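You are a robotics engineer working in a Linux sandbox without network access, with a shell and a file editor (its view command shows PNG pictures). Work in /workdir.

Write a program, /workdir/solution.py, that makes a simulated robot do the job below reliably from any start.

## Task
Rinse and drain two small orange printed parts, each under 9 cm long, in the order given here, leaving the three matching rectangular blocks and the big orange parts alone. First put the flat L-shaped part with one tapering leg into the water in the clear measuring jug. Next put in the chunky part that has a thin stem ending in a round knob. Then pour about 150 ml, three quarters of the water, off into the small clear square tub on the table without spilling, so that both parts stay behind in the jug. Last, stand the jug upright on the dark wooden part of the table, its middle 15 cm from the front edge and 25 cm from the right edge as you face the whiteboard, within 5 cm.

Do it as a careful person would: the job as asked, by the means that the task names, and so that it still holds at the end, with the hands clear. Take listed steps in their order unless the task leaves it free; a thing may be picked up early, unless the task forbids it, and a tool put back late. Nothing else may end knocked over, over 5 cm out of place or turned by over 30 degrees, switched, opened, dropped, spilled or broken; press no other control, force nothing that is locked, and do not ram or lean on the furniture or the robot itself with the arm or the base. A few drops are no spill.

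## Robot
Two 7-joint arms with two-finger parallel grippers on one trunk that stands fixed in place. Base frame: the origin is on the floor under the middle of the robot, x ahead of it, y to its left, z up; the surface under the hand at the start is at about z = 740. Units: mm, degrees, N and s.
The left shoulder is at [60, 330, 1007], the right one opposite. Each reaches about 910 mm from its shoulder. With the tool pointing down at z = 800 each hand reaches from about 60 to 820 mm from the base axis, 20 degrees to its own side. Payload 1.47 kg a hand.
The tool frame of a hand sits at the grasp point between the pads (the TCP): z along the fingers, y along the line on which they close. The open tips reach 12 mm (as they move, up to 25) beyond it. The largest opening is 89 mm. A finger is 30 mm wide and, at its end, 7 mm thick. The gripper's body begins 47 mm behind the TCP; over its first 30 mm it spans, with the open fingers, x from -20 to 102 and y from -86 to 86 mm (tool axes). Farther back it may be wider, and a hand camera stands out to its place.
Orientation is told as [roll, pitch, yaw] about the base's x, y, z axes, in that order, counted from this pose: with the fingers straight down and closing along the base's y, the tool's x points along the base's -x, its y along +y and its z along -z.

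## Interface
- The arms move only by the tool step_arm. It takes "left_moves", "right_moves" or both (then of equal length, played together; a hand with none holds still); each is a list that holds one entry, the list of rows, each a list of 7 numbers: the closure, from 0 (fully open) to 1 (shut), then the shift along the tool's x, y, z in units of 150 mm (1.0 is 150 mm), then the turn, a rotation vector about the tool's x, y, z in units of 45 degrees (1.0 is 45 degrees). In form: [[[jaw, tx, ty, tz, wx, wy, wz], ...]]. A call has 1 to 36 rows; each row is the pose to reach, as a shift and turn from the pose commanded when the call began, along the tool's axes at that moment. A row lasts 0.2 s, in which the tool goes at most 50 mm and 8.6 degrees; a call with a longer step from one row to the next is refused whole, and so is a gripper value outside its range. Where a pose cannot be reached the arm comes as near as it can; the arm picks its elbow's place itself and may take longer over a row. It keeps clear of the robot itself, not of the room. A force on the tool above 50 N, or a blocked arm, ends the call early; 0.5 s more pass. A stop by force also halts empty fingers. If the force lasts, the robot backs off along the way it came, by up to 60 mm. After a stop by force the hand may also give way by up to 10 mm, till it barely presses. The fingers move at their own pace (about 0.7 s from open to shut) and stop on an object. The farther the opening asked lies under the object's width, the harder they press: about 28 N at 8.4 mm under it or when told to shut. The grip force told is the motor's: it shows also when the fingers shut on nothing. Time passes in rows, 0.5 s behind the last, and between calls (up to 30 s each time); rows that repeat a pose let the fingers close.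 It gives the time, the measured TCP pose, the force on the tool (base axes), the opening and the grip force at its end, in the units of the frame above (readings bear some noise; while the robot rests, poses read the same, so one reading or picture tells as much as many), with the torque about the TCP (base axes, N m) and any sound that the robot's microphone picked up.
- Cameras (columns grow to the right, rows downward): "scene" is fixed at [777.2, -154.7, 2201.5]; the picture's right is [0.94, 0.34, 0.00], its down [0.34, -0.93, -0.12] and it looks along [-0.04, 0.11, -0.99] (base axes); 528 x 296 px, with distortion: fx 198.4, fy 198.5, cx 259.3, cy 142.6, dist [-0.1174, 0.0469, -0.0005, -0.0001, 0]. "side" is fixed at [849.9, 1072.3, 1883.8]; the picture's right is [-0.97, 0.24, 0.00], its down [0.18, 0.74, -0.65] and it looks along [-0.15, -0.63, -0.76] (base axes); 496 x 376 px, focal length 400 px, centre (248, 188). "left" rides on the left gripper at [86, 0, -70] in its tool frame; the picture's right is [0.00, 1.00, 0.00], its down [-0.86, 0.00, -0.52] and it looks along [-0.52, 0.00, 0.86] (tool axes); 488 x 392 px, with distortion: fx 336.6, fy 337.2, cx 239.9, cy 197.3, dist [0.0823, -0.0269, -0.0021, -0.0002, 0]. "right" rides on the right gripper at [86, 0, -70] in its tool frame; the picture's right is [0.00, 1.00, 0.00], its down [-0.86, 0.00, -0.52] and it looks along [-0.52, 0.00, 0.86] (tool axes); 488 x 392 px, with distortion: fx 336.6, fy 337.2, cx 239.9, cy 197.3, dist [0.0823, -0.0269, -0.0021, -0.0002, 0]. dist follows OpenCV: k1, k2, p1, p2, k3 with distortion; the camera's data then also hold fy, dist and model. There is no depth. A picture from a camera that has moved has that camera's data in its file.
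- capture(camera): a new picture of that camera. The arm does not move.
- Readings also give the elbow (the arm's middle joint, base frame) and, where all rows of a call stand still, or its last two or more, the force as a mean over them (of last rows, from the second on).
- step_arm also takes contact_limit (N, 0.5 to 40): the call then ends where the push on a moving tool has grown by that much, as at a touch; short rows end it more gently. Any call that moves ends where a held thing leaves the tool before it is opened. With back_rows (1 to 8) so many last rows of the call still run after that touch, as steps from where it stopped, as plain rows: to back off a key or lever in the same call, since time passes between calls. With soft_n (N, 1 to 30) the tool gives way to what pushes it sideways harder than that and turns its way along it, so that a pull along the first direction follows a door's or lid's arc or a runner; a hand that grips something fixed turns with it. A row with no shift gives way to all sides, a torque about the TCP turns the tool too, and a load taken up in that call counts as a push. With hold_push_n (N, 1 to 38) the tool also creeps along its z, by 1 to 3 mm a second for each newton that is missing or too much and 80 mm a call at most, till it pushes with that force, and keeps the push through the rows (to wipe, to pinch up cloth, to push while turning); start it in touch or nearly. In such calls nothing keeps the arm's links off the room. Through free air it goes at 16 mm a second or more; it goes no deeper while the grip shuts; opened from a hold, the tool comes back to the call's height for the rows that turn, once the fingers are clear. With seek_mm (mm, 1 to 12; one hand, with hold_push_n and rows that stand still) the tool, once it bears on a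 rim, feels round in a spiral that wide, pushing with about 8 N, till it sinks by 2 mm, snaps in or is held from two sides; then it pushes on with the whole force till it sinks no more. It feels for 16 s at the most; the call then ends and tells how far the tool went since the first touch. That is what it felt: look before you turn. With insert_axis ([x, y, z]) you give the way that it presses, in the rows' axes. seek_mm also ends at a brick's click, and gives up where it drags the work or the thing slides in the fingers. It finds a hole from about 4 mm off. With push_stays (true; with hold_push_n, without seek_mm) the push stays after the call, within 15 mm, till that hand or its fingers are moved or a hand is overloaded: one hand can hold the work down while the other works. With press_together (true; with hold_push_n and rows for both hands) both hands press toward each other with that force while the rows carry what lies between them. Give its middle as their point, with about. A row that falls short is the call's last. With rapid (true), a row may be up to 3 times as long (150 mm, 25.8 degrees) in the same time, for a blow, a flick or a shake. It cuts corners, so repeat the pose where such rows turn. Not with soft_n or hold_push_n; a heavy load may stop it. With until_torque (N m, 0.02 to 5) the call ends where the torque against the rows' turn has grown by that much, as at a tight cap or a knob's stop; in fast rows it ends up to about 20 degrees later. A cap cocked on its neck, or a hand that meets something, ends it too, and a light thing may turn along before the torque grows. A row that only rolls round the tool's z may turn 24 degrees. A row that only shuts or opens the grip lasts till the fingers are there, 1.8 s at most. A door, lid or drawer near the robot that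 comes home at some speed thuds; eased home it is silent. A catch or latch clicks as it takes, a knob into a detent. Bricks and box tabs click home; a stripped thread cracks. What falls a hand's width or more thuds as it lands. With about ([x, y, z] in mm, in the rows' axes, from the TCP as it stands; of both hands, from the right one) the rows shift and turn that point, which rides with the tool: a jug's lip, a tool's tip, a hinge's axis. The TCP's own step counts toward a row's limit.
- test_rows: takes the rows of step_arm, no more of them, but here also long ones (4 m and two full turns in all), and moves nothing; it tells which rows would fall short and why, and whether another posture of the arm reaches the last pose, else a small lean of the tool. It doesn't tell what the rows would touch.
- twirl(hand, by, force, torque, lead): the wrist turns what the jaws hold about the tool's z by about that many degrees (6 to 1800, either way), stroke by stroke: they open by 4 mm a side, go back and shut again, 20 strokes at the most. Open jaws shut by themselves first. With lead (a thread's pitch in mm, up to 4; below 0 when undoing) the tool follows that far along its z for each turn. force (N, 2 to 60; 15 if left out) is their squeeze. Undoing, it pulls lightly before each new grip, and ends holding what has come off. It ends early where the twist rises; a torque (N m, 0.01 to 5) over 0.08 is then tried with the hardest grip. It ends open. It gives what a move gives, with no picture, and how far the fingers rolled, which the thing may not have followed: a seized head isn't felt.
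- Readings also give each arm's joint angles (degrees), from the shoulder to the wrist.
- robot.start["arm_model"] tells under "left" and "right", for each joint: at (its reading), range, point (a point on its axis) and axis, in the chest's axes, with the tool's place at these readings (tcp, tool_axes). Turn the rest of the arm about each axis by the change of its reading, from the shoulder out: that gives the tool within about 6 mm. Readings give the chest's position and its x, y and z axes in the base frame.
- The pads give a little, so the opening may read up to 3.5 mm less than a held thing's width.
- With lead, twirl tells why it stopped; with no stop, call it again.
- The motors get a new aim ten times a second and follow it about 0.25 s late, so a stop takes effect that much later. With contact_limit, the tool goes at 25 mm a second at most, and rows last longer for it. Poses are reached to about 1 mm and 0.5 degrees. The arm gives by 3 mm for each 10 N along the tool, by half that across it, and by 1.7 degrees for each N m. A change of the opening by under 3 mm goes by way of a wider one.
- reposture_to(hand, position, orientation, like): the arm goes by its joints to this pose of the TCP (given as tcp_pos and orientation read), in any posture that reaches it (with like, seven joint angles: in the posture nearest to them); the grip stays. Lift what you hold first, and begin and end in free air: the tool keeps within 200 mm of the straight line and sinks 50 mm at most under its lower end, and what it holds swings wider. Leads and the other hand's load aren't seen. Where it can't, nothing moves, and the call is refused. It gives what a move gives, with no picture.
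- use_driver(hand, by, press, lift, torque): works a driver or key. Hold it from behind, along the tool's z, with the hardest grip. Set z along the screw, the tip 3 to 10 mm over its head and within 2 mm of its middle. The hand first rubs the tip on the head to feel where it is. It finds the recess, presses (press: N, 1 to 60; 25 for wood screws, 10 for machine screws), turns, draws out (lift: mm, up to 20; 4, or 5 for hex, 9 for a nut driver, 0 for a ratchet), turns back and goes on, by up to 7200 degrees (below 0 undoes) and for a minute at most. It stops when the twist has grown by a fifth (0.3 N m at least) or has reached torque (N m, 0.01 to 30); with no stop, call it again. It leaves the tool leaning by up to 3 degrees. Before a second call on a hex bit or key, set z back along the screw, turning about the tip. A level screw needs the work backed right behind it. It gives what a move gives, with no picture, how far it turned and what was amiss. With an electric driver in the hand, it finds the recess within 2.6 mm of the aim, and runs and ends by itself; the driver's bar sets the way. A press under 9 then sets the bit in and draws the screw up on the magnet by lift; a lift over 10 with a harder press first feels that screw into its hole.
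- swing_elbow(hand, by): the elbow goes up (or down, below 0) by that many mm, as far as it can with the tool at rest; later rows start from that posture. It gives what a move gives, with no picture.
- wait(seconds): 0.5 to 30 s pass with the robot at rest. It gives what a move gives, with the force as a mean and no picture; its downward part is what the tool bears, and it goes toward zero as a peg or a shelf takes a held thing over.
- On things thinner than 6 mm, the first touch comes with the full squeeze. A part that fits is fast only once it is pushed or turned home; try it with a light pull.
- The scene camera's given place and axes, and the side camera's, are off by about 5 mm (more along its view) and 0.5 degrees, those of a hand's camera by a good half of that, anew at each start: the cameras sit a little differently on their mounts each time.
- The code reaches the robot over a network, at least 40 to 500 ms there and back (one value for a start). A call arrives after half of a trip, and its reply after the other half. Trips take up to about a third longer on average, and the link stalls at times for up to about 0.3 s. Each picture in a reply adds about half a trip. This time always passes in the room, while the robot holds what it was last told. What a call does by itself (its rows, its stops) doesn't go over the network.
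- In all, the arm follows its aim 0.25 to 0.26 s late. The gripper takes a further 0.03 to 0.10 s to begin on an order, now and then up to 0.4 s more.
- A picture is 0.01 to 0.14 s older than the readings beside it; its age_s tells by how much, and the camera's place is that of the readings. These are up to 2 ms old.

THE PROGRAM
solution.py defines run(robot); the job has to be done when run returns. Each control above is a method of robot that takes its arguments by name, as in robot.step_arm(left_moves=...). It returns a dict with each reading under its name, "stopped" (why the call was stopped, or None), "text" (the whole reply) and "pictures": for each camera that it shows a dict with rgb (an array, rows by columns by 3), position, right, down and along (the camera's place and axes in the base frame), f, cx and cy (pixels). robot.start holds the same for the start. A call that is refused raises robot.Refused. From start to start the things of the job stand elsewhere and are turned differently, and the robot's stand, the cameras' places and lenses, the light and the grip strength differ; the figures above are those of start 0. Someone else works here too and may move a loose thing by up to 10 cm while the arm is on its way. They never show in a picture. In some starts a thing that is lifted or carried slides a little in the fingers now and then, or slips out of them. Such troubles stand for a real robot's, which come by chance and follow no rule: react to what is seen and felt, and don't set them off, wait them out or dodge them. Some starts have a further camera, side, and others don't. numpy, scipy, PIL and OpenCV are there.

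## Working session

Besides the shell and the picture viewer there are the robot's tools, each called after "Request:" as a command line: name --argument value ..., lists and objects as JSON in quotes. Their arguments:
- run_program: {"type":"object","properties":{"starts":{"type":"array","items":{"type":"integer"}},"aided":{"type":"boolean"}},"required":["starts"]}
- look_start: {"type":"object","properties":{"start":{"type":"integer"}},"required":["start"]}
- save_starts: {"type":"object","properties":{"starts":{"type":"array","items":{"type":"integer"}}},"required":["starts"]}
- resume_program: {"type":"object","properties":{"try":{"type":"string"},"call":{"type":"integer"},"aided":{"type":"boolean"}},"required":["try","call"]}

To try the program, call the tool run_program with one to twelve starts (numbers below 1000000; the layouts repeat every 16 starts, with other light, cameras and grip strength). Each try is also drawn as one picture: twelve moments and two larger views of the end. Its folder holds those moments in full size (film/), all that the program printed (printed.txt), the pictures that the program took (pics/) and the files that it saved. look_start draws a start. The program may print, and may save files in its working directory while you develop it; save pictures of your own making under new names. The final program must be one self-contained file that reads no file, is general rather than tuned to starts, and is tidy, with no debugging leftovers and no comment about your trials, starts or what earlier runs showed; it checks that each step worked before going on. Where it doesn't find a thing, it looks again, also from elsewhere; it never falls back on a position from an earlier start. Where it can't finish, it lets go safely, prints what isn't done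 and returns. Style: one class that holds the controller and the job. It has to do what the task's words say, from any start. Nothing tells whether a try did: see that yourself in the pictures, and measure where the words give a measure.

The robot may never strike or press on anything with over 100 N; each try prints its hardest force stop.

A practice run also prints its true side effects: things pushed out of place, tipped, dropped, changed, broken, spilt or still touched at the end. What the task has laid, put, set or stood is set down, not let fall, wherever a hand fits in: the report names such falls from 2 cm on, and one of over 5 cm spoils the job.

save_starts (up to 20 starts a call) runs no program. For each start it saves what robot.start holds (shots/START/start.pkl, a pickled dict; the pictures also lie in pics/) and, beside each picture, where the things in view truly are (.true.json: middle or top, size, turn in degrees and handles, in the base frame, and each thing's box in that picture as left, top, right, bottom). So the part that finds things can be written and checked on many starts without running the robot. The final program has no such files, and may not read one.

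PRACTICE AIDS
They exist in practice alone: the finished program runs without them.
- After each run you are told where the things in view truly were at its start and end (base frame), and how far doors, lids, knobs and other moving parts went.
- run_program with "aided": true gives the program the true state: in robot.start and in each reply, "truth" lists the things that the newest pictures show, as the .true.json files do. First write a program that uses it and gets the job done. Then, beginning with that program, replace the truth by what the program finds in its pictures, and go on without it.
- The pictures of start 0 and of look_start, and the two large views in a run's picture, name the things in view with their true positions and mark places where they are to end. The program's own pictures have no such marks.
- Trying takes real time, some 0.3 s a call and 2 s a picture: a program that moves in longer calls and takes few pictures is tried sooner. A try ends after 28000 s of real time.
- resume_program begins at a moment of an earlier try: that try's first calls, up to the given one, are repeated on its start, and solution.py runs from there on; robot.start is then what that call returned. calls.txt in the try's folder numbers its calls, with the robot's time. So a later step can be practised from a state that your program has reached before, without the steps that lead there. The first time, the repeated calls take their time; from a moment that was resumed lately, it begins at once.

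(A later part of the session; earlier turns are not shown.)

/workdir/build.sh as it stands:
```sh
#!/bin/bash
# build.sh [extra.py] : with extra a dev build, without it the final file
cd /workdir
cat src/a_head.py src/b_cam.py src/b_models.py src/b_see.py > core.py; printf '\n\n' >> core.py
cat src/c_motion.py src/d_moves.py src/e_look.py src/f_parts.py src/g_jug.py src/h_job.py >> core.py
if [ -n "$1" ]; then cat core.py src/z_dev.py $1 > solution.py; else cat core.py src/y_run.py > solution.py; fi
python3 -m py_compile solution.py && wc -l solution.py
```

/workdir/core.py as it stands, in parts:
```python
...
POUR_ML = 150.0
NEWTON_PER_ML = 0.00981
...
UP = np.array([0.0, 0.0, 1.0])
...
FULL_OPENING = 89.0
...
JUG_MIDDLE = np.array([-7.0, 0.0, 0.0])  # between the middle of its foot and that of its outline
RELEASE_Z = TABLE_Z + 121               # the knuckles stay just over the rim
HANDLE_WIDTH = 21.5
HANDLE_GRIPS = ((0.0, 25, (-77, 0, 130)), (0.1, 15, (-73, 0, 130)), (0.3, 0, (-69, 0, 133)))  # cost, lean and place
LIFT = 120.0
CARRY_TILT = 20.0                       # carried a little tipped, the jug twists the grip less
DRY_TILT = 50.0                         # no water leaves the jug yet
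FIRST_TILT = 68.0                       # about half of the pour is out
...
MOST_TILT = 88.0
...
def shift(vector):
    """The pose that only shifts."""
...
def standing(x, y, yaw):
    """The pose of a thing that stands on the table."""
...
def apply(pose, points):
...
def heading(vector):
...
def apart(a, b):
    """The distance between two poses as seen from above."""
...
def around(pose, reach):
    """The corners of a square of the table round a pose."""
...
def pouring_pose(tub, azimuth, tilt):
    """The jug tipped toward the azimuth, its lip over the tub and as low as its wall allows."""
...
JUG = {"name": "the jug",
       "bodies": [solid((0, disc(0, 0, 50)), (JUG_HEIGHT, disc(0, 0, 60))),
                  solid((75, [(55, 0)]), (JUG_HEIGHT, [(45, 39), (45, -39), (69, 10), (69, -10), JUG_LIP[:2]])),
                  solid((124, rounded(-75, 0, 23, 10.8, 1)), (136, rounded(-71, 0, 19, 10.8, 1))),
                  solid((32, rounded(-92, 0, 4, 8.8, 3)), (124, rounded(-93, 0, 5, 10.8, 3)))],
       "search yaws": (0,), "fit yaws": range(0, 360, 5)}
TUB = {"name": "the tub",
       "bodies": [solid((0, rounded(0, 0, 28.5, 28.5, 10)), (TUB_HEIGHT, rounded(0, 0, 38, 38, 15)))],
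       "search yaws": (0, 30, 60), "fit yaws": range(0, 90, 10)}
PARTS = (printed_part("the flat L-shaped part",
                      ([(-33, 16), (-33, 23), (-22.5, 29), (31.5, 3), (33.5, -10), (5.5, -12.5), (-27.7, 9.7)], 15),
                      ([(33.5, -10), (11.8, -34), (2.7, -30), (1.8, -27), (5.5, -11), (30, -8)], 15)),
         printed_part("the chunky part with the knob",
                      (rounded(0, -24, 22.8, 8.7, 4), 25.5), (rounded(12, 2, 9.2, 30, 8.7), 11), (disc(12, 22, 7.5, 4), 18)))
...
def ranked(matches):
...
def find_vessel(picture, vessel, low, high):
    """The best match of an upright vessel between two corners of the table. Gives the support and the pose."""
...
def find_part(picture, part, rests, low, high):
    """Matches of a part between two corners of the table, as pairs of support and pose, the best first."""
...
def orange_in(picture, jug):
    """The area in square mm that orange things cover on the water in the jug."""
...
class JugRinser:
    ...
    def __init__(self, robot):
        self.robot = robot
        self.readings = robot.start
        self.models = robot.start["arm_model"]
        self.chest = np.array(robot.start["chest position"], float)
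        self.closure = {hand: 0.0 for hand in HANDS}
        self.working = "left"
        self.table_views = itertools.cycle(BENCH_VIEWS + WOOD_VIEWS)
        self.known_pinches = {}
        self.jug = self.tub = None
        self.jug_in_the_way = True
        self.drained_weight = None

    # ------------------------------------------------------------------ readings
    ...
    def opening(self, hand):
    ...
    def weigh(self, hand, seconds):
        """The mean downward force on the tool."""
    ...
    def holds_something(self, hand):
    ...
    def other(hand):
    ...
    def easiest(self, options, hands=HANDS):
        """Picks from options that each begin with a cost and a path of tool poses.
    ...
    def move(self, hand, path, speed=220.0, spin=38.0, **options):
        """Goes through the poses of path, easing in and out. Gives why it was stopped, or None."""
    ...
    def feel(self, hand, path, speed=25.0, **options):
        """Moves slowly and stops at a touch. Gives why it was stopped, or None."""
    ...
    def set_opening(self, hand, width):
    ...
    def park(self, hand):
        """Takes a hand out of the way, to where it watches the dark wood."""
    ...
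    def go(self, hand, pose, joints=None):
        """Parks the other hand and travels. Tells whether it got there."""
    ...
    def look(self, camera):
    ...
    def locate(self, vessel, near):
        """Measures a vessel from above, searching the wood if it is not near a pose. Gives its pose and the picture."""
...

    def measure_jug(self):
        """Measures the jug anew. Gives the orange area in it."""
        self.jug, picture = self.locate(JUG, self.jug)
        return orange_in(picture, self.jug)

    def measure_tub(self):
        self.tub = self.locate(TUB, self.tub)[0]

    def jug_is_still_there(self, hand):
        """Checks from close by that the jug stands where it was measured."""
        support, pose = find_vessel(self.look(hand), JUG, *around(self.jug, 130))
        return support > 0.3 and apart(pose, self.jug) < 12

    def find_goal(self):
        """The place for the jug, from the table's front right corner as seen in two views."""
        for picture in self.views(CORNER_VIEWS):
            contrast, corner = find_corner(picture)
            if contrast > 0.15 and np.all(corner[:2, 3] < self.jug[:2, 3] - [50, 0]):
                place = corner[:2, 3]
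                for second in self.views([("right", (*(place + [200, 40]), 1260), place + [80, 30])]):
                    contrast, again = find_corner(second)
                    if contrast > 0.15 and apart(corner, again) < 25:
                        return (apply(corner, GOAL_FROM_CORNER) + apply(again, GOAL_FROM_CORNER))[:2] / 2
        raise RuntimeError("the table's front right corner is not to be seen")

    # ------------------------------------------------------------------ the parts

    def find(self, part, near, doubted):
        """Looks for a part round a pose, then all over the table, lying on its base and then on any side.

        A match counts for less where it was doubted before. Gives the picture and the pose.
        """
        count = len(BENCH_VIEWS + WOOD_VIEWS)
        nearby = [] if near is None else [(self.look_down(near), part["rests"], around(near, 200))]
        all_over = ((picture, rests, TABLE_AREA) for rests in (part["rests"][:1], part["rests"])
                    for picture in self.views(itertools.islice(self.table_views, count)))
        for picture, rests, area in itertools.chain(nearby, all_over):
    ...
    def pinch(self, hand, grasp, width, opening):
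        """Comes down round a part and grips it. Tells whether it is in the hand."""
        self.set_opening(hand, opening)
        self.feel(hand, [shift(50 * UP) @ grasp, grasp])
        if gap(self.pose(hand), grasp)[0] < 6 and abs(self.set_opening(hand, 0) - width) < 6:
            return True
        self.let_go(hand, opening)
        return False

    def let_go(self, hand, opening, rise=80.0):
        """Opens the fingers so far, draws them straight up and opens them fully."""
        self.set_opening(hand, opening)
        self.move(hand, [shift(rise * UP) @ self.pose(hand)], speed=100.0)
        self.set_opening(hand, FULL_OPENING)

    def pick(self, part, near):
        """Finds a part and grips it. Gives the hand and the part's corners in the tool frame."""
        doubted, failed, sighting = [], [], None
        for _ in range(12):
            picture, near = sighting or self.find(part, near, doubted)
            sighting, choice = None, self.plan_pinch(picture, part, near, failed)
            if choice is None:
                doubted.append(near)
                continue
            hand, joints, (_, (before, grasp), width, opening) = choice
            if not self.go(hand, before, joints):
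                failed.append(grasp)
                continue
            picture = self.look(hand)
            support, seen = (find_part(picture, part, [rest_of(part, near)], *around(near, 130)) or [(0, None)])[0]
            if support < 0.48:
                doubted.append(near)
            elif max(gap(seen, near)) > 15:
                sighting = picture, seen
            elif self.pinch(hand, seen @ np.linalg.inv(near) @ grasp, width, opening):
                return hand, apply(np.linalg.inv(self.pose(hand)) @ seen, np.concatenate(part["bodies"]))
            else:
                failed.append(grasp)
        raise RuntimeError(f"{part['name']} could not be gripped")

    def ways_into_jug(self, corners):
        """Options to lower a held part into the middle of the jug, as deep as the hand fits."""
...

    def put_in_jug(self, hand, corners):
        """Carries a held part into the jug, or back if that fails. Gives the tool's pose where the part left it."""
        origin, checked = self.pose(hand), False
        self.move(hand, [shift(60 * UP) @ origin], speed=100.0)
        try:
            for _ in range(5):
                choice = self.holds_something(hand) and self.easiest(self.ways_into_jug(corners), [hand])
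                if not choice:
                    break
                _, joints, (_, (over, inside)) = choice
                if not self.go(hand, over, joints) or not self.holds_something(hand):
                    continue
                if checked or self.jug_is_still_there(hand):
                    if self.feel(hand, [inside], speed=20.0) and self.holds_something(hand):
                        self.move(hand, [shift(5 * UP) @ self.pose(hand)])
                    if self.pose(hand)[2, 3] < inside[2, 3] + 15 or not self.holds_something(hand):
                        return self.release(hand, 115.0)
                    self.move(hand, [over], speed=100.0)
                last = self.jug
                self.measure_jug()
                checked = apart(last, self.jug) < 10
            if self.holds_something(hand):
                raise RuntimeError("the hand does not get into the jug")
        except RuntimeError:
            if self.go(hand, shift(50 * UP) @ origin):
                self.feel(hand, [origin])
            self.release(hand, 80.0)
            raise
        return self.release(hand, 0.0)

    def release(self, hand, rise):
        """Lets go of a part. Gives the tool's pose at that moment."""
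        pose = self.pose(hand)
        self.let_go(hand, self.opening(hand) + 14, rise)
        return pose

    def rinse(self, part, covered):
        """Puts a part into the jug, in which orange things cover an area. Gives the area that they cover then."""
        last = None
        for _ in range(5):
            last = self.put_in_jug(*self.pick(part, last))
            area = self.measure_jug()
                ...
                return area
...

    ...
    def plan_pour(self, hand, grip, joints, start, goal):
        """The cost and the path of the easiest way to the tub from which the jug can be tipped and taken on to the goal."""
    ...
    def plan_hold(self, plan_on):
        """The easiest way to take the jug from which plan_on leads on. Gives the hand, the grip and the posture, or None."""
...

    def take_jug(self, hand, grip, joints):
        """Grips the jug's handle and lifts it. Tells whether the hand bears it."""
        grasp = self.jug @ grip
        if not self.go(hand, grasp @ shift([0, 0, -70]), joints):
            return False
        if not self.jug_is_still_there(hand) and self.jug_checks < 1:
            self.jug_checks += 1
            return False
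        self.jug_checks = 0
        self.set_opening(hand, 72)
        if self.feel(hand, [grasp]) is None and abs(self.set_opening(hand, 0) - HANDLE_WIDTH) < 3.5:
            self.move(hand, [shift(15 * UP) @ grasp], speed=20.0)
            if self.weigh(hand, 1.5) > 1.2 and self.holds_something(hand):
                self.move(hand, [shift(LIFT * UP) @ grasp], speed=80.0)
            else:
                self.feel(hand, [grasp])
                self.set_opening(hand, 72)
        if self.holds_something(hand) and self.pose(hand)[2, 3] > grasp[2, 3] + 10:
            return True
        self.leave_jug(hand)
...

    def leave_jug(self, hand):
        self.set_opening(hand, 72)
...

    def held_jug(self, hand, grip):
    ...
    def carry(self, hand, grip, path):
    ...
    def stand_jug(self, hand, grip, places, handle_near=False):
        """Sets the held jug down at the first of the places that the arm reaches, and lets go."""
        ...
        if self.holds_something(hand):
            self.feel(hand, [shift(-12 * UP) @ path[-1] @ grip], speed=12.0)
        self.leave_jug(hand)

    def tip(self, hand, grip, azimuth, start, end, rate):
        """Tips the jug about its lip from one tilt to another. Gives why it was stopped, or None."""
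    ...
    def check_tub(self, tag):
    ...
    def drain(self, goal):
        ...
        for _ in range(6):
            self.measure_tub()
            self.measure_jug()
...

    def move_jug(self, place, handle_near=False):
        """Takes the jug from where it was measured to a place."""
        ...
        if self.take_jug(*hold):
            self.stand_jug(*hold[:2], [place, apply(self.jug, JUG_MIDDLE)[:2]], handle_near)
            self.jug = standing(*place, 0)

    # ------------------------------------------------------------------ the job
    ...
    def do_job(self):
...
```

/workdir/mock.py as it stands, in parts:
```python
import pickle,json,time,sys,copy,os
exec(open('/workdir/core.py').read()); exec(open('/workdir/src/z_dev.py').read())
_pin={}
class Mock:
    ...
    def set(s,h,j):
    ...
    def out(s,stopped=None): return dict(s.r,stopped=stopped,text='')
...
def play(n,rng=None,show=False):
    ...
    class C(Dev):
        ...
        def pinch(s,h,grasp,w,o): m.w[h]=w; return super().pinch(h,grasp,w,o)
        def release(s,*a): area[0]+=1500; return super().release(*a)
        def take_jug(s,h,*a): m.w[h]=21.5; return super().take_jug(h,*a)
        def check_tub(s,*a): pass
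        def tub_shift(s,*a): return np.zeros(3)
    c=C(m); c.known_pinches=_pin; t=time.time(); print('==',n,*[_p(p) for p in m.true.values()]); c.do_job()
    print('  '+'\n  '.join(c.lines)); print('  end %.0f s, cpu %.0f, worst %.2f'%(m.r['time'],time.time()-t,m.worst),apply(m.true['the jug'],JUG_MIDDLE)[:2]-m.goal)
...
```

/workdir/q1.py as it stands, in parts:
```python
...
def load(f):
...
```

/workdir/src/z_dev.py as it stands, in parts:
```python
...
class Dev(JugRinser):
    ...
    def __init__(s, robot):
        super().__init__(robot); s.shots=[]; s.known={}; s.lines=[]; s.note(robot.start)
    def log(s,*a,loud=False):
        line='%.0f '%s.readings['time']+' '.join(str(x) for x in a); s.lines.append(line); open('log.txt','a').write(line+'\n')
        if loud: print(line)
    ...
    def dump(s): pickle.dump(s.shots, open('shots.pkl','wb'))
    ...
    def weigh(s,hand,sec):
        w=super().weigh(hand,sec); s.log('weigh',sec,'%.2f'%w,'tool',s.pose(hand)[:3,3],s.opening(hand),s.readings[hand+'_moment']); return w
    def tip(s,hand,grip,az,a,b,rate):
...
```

View /workdir/v/s2.png

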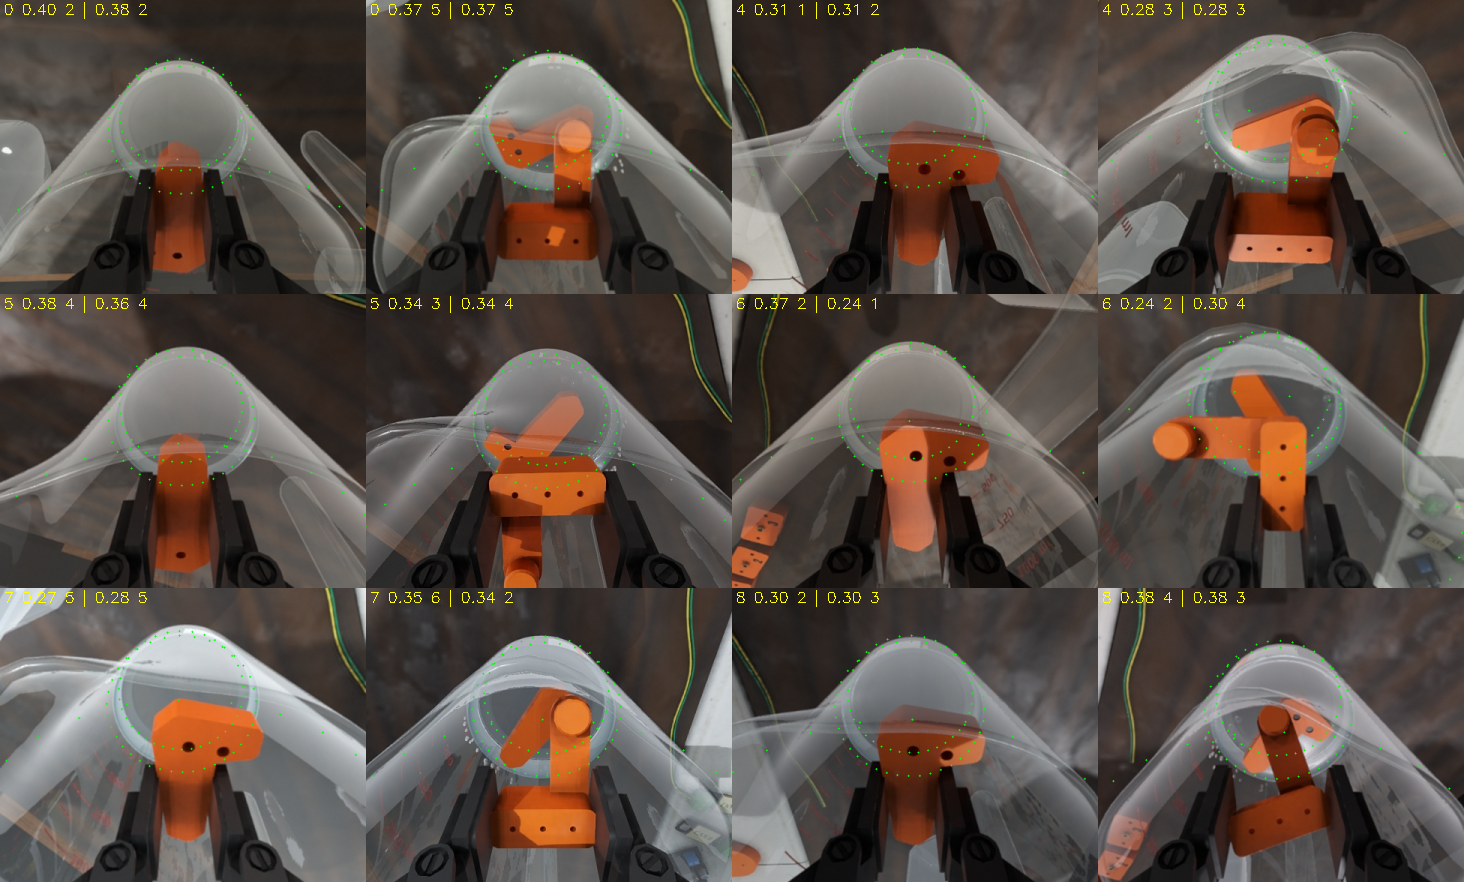

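```bash
cd /workdir && python3 - <<'E'
def sub(f,a,b):
    s=open(f).read(); assert s.count(a)==1,(f,a,s.count(a)); open(f,'w').write(s.replace(a,b))
def between(f,a,b,new):
    s=open(f).read(); i=s.index(a); j=s.index(b,i) if b else len(s); open(f,'w').write(s[:i]+new+s[j:])
sub('src/c_motion.py','''        self.drained_weight = None
''','''        self.alarms = {"jug": 0, "tub": 0}
        self.watchers = {}
        self.drained_weight = None
''')
between('src/e_look.py','    def measure_jug(','    def find_goal(','''    def measure_jug(self):
        """Measures the jug anew. Gives the orange area in it."""
        last, (self.jug, picture) = self.jug, self.locate(JUG, self.jug)
        if last is not None and apart(last, self.jug) > 12:
            self.alarms["jug"] = 0
        return orange_in(picture, self.jug)

    def watch_tub(self, hand):
        """Notes the cameras that stand still and see the tub while a hand pours, and by how much each is off."""
        self.park(self.other(hand))
        self.watchers = {}
        for camera in sorted(set(self.robot.start["pictures"]) - {hand}):
            support, pose = find_vessel(self.look(camera), TUB, *around(self.tub, 50))
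            if support > 0.42 and apart(pose, self.tub) < 30:
                self.watchers[camera] = pose[:3, 3] - self.tub[:3, 3]

    def sight_tub(self):
        """The matches of the tub in the cameras that watch it."""
        for camera, error in self.watchers.items():
            support, pose = find_vessel(self.look(camera), TUB, *around(self.tub, 130))
            if support > 0.55:
                yield support, shift(-error) @ pose

    def heed(self, name, in_place):
        """Tells whether to go on after a check. A check that has twice raised a false alarm is overruled."""
        self.alarms[name] += not in_place
        return in_place or self.alarms[name] > 2

    def jug_is_still_there(self, hand):
        support, pose = find_vessel(self.look(hand), JUG, *around(self.jug, 130))
        return self.heed("jug", support > 0.18 and apart(pose, self.jug) < 12)

    def tub_is_still_there(self):
        return self.heed("tub", any(apart(pose, self.tub) < 10 for _, pose in self.sight_tub()))

''')
between('src/f_parts.py','    def put_in_jug(','    def release(','''    def lower_into_jug(self, hand, corners):
        """Carries a held part over the jug and down into it. Tells whether it is inside."""
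        choice = self.easiest(self.ways_into_jug(corners), [hand])
        if choice is None:
            return False
        _, joints, (_, (over, inside)) = choice
        if not (self.go(hand, over, joints) and self.holds_something(hand) and self.jug_is_still_there(hand)):
            return False
        if self.feel(hand, [inside], speed=20.0) and self.holds_something(hand):
            self.move(hand, [shift(5 * UP) @ self.pose(hand)])
        return self.pose(hand)[2, 3] < inside[2, 3] + 15 and self.jug_is_still_there(hand)

    def put_in_jug(self, hand, corners):
        """Lets go of a held part in the jug, or puts it back if that fails. Gives the pose at which it left the hand."""
        origin = self.pose(hand)
        self.move(hand, [shift(60 * UP) @ origin], speed=100.0)
        try:
            for _ in range(5):
                if not self.holds_something(hand) or self.lower_into_jug(hand, corners) or not self.holds_something(hand):
                    return self.release(hand)
                self.measure_jug()
            raise RuntimeError("the hand does not get into the jug")
        except RuntimeError:
            if self.holds_something(hand) and self.go(hand, shift(50 * UP) @ origin):
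                self.feel(hand, [origin])
                self.release(hand)
            raise

''')
between('src/f_parts.py','    def release(','    def rinse(','')
between('src/f_parts.py','    def let_go(','    def pick(','''    def release(self, hand, opening=None):
        """Opens the fingers a little, draws them straight up and opens them fully. Gives the pose where they opened."""
        pose = self.pose(hand)
        self.set_opening(hand, opening or self.opening(hand) + 14)
        if pose[2, 3] < RELEASE_Z + 80:
            self.move(hand, [shift(100 * UP) @ pose], speed=100.0)
        self.set_opening(hand, FULL_OPENING)
        return pose

''')
sub('src/f_parts.py','self.let_go(hand, opening)','self.release(hand, opening)')
between('src/g_jug.py','    def take_jug(','    def leave_jug(','''    def take_jug(self, hand, grip, joints):
        """Grips the jug's handle and lifts it. Tells whether the hand bears it."""
        grasp = self.jug @ grip
        if not (self.go(hand, grasp @ shift([0, 0, -70]), joints) and self.jug_is_still_there(hand)):
            return False
        self.set_opening(hand, HANDLE_OPENING)
        if self.feel(hand, [grasp]) is None and abs(self.set_opening(hand, 0) - HANDLE_WIDTH) < 3.5:
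            self.move(hand, [shift(15 * UP) @ grasp], speed=20.0)
            if self.weigh(hand, 1.5) > 1.2 and self.holds_something(hand):
                self.move(hand, [shift(LIFT * UP) @ grasp], speed=80.0)
                if self.holds_something(hand):
                    return True
            elif self.holds_something(hand):
                self.feel(hand, [grasp])
        self.leave_jug(hand)
        return False

''')
sub('src/g_jug.py','self.set_opening(hand, 72)','self.set_opening(hand, HANDLE_OPENING)')
sub('src/a_head.py','HANDLE_WIDTH = 21.5\n','HANDLE_WIDTH = 21.5\nHANDLE_OPENING = 72.0\n')
between('src/g_jug.py','    def tip(','    def move_jug(','''    def tilt(self, hand, grip):
        return float(np.degrees(np.arccos(min(1.0, self.held_jug(hand, grip)[2, 2]))))

    def tip(self, hand, grip, azimuth, tilt, rate):
        """Tips the jug about its lip. Tells whether it got to that tilt."""
        now = self.tilt(hand, grip)
        path = [pouring_pose(self.tub, azimuth, at) @ grip for at in np.linspace(now, tilt, int(abs(tilt - now) / 3) + 2)[1:]]
        return self.holds_something(hand) and self.feel(hand, path, spin=rate) is None

    def bring_to_tub(self, hand, grip, goal):
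        """Carries the held jug to the tub, tips it short of pouring and weighs it. Gives the spout's azimuth, or None."""
        for _ in range(4):
            cost, path = self.plan_pour(hand, grip, self.joints(hand), self.held_jug(hand, grip), goal)
            if cost > 10 or not self.holds_something(hand) or self.carry(hand, grip, path[1:]):
                return None
            azimuth = heading(path[-1][:3, 0])
            if self.tub_is_still_there():
                if self.tip(hand, grip, azimuth, DRY_TILT, 10.0):
                    self.drained_weight = self.drained_weight or self.weigh(hand, 20.0) - POUR_ML * NEWTON_PER_ML
                    if self.tub_is_still_there():
                        return azimuth
                self.tip(hand, grip, azimuth, CARRY_TILT, 12.0)
            self.carry(hand, grip, path[-2::-1])
            sightings = ranked(self.sight_tub())
            if not sightings:
                return None
            if apart(sightings[0][1], self.tub) > 10:
                self.tub, self.alarms["tub"] = sightings[0][1], 0
        return None

    def pour(self, hand, grip, goal):
        """Pours into the tub in steps, weighing the jug after each. Tells whether enough is out."""
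        azimuth = self.bring_to_tub(hand, grip, goal)
        if azimuth is None:
            return False
        tilt, missing = FIRST_TILT, POUR_ML
        while missing > 7 and tilt <= MOST_TILT and self.tip(hand, grip, azimuth, tilt, 2.5):
            self.weigh(hand, 2.0)
            missing = (self.weigh(hand, 12.0) - self.drained_weight) / NEWTON_PER_ML
            tilt += np.clip(missing / 9, 1, 4)
        self.tip(hand, grip, azimuth, CARRY_TILT, 12.0)
        return missing < 20 and self.holds_something(hand)

    def drain(self, goal):
        """Pours the water off into the tub and sets the jug down at the goal."""
        self.jug_in_the_way = False
        for _ in range(6):
            self.tub = self.locate(TUB, self.tub)[0]
            self.measure_jug()
            hold = self.plan_hold(lambda *held: self.plan_pour(*held, goal))
            if hold is None:
                side = 1 if self.jug[1, 3] > self.tub[1, 3] else -1
                self.move_jug((goal[0] + 10, self.tub[1, 3] + 190 * side), handle_near=True)
                continue
            hand, grip, joints = hold
            self.watch_tub(hand)
            if self.take_jug(hand, grip, joints):
                origin = apply(self.jug, JUG_MIDDLE)[:2]
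                poured = self.pour(hand, grip, goal)
                self.stand_jug(hand, grip, [goal, origin] if poured else [origin, goal])
                if poured:
                    return
        raise RuntimeError("the water could not be poured off")

''')
sub('src/g_jug.py','''            self.stand_jug(*hold[:2], [place, apply(self.jug, JUG_MIDDLE)[:2]], handle_near)
            self.jug = standing(*place, 0)
''','''            self.stand_jug(*hold[:2], [place, apply(self.jug, JUG_MIDDLE)[:2]], handle_near)
''')
sub('src/g_jug.py','''speed=12.0)
        self.leave_jug(hand)''','''speed=12.0)
        self.jug = standing(*self.held_jug(hand, grip)[:2, 3], heading(path[-1][:3, 0]))
        self.leave_jug(hand)''')
sub('src/h_job.py','self.measure_tub()','self.tub = self.locate(TUB, None)[0]')
sub('src/h_job.py','< 22','< 18')
z='src/z_dev.py'
sub(z,"line='%.0f '%s.readings['time']+","line='%.0f/%.0f '%(s.readings['time'],_time.time()-s.t0)+")
sub(z,"s.lines=[]; s.note","s.lines=[]; s.t0=_time.time(); s.note")
between(z,'    def release(','    def jug_is_still','''    def release(s,hand,*a):
        s.log('release',s.pose(hand)[:3,3],s.opening(hand),s.readings[hand+'_force'],loud=s.opening(hand)<5 and not a); return super().release(hand,*a)
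    def tub_is_still_there(s):
        r=super().tub_is_still_there(); s.log('tub there',r,loud=not r); return r
    def watch_tub(s,hand):
        super().watch_tub(hand); s.log('watchers',s.watchers)
''')
between(z,'    def tip(',None,'''    def tip(s,hand,grip,az,b,rate):
        r=super().tip(hand,grip,az,b,rate); s.log('tip az %.0f -> %.1f'%(az,b),r,s.joints(hand)); return r
    def pour(s,*a):
        r=super().pour(*a); s.log('poured',r,'%.0f ml'%(150+(s.drained_weight-s.w)/NEWTON_PER_ML) if s.drained_weight else '',loud=True); s.dump(); return r
''')
sub(z,"w=super().weigh(hand,sec);","w=s.w=super().weigh(hand,sec);")
sub('mock.py',"        def check_tub(s,*a): pass\n        def tub_shift(s,*a): return np.zeros(3)\n","        def watch_tub(s,h): s.park(s.other(h))\n        def tub_is_still_there(s): return True\n")
sub('mock.py',"def release(s,*a): area[0]+=1500; return super().release(*a)","def release(s,*a): area[0]+=1500; return super().release(*a)\n        def jug_is_still_there(s,h): return True")
E
cat > ex8.py <<'E'
class Dev2(Dev):
    def leave_jug(s,hand):
        s.look(hand,'leave'); super().leave_jug(hand)
    def tip(s,hand,grip,az,b,rate):
        if b==CARRY_TILT: s.look(s.other(hand),'poured'); s.look(hand,'poured')
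        return super().tip(hand,grip,az,b,rate)
def run(robot):
    c=Dev2(robot)
    try: c.do_job()
    except Exception as e: c.log(_tb.format_exc()); print('CRASH',repr(e))
    c.dump()
E
cat > lg.sh <<'E'
#!/bin/bash
# lg.sh run [pattern to drop]
grep -v "look \|reposture\|there True\|pinched True\|weigh 1.5\|weigh 2.0\|take True${2:+\|$2}" /workdir/runs/$1/log.txt | sed 's/array//g; s/  */ /g; s/printed //; s/; the commanded[^[]*//; s/the flat L-shaped part/L/; s/the chunky part with the knob/T/; s/stopped in row//' | cut -c1-150
E
chmod +x lg.sh; ./build.sh ex8.py; python3 mock.py show 5 | tail -12 | cut -c1-120; python3 - <<'E'
import pickle
exec(open('/workdir/core.py').read())
S=pickle.load(open('/workdir/runs/012_start1/shots.pkl','rb'))
for i in (4,5,6): print([ (round(a,2),p[:2,3].round()) for a,p in find_part(S[i],PARTS[0],PARTS[0]['rests'][:1],(540,380),(800,640))[:2]])
E
```

```text
1180 solution.py
  210 tip az 90 -> 72.0 True [  22.    1.  -29.  134.   73.   83. -135.]
  212 weigh 2.0 2.68 tool [467. 155. 985.] 21.5 [0.02, 0.0, 0.0]
  224 weigh 12.0 2.68 tool [467. 155. 985.] 21.5 [0.02, 0.0, 0.0]
  227 tip az 90 -> 74.3 True [  21.    3.  -30.  133.   74.   86. -137.]
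  229 weigh 2.0 2.51 tool [467. 160. 986.] 21.5 [0.02, 0.0, 0.0]
  241 weigh 12.0 2.51 tool [467. 160. 986.] 21.5 [0.02, 0.0, 0.0]
  247 tip az 90 -> 20.0 True [ 32.  -6.  -7. 119.  20.  60. -74.]
  247 poured True 147 ml
  269 look 14 left look_down
  269 locate the jug (426 -273 -30) area 3000
  273 reposture left True [-21. -31. -20. 124.  27.  77. -17.] 
  end 273 s, cpu 36, worst 0.41 [ 0. -0.]
[(np.float64(0.57), array([668., 506.])), (np.float64(0.57), array([668., 506.]))]
[(np.float64(0.59), array([664., 507.])), (np.float64(0.27), array([670., 495.]))]
[(np.float64(0.58), array([665., 506.])), (np.float64(0.27), array([672., 496.]))]
```

```bash
cd /workdir && ls && cat build.sh ex8.py lg.sh && wc -l src/*.py solution.py
```

```text
__pycache__
base.py
base2.py
build.sh
cam.py
core.py
data.py
ex1.py
ex2.py
ex3.py
ex4.py
ex5.py
ex6.py
ex7.py
ex8.py
kin.py
lg.sh
lib.py
m_all.txt
m_rand.txt
mock.py
mont.py
old_pourplan.py
p1.py
p2.py
p3.py
p4.py
p5.py
p6.py
p7.py
p8.py
pics
q1.py
q2.py
runs
shots
show.py
solution.py
src
start0
t1.py
t2.py
t3.py
t4.py
t5.py
t6.py
t7.py
t8.py
t9.py
v
#!/bin/bash
# build.sh [extra.py] : with extra a dev build, without it the final file
cd /workdir
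cat src/a_head.py src/b_cam.py src/b_models.py src/b_see.py > core.py; printf '\n\n' >> core.py
cat src/c_motion.py src/d_moves.py src/e_look.py src/f_parts.py src/g_jug.py src/h_job.py >> core.py
if [ -n "$1" ]; then cat core.py src/z_dev.py $1 > solution.py; else cat core.py src/y_run.py > solution.py; fi
python3 -m py_compile solution.py && wc -l solution.py
class Dev2(Dev):
    def leave_jug(s,hand):
        s.look(hand,'leave'); super().leave_jug(hand)
    def tip(s,hand,grip,az,b,rate):
        if b==CARRY_TILT: s.look(s.other(hand),'poured'); s.look(hand,'poured')
        return super().tip(hand,grip,az,b,rate)
def run(robot):
    c=Dev2(robot)
    try: c.do_job()
    except Exception as e: c.log(_tb.format_exc()); print('CRASH',repr(e))
    c.dump()
#!/bin/bash
# lg.sh run [pattern to drop]
grep -v "look \|reposture\|there True\|pinched True\|weigh 1.5\|weigh 2.0\|take True${2:+\|$2}" /workdir/runs/$1/log.txt | sed 's/array//g; s/  */ /g; s/printed //; s/; the commanded[^[]*//; s/the flat L-shaped part/L/; s/the chunky part with the knob/T/; s/stopped in row//' | cut -c1-150
   154 src/a_head.py
    22 src/b_cam.py
    97 src/b_models.py
   191 src/b_see.py
   144 src/c_motion.py
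    89 src/d_moves.py
    82 src/e_look.py
   131 src/f_parts.py
   165 src/g_jug.py
    29 src/h_job.py
     4 src/y_run.py
    63 src/z_dev.py
  1180 solution.py
  2351 total
```

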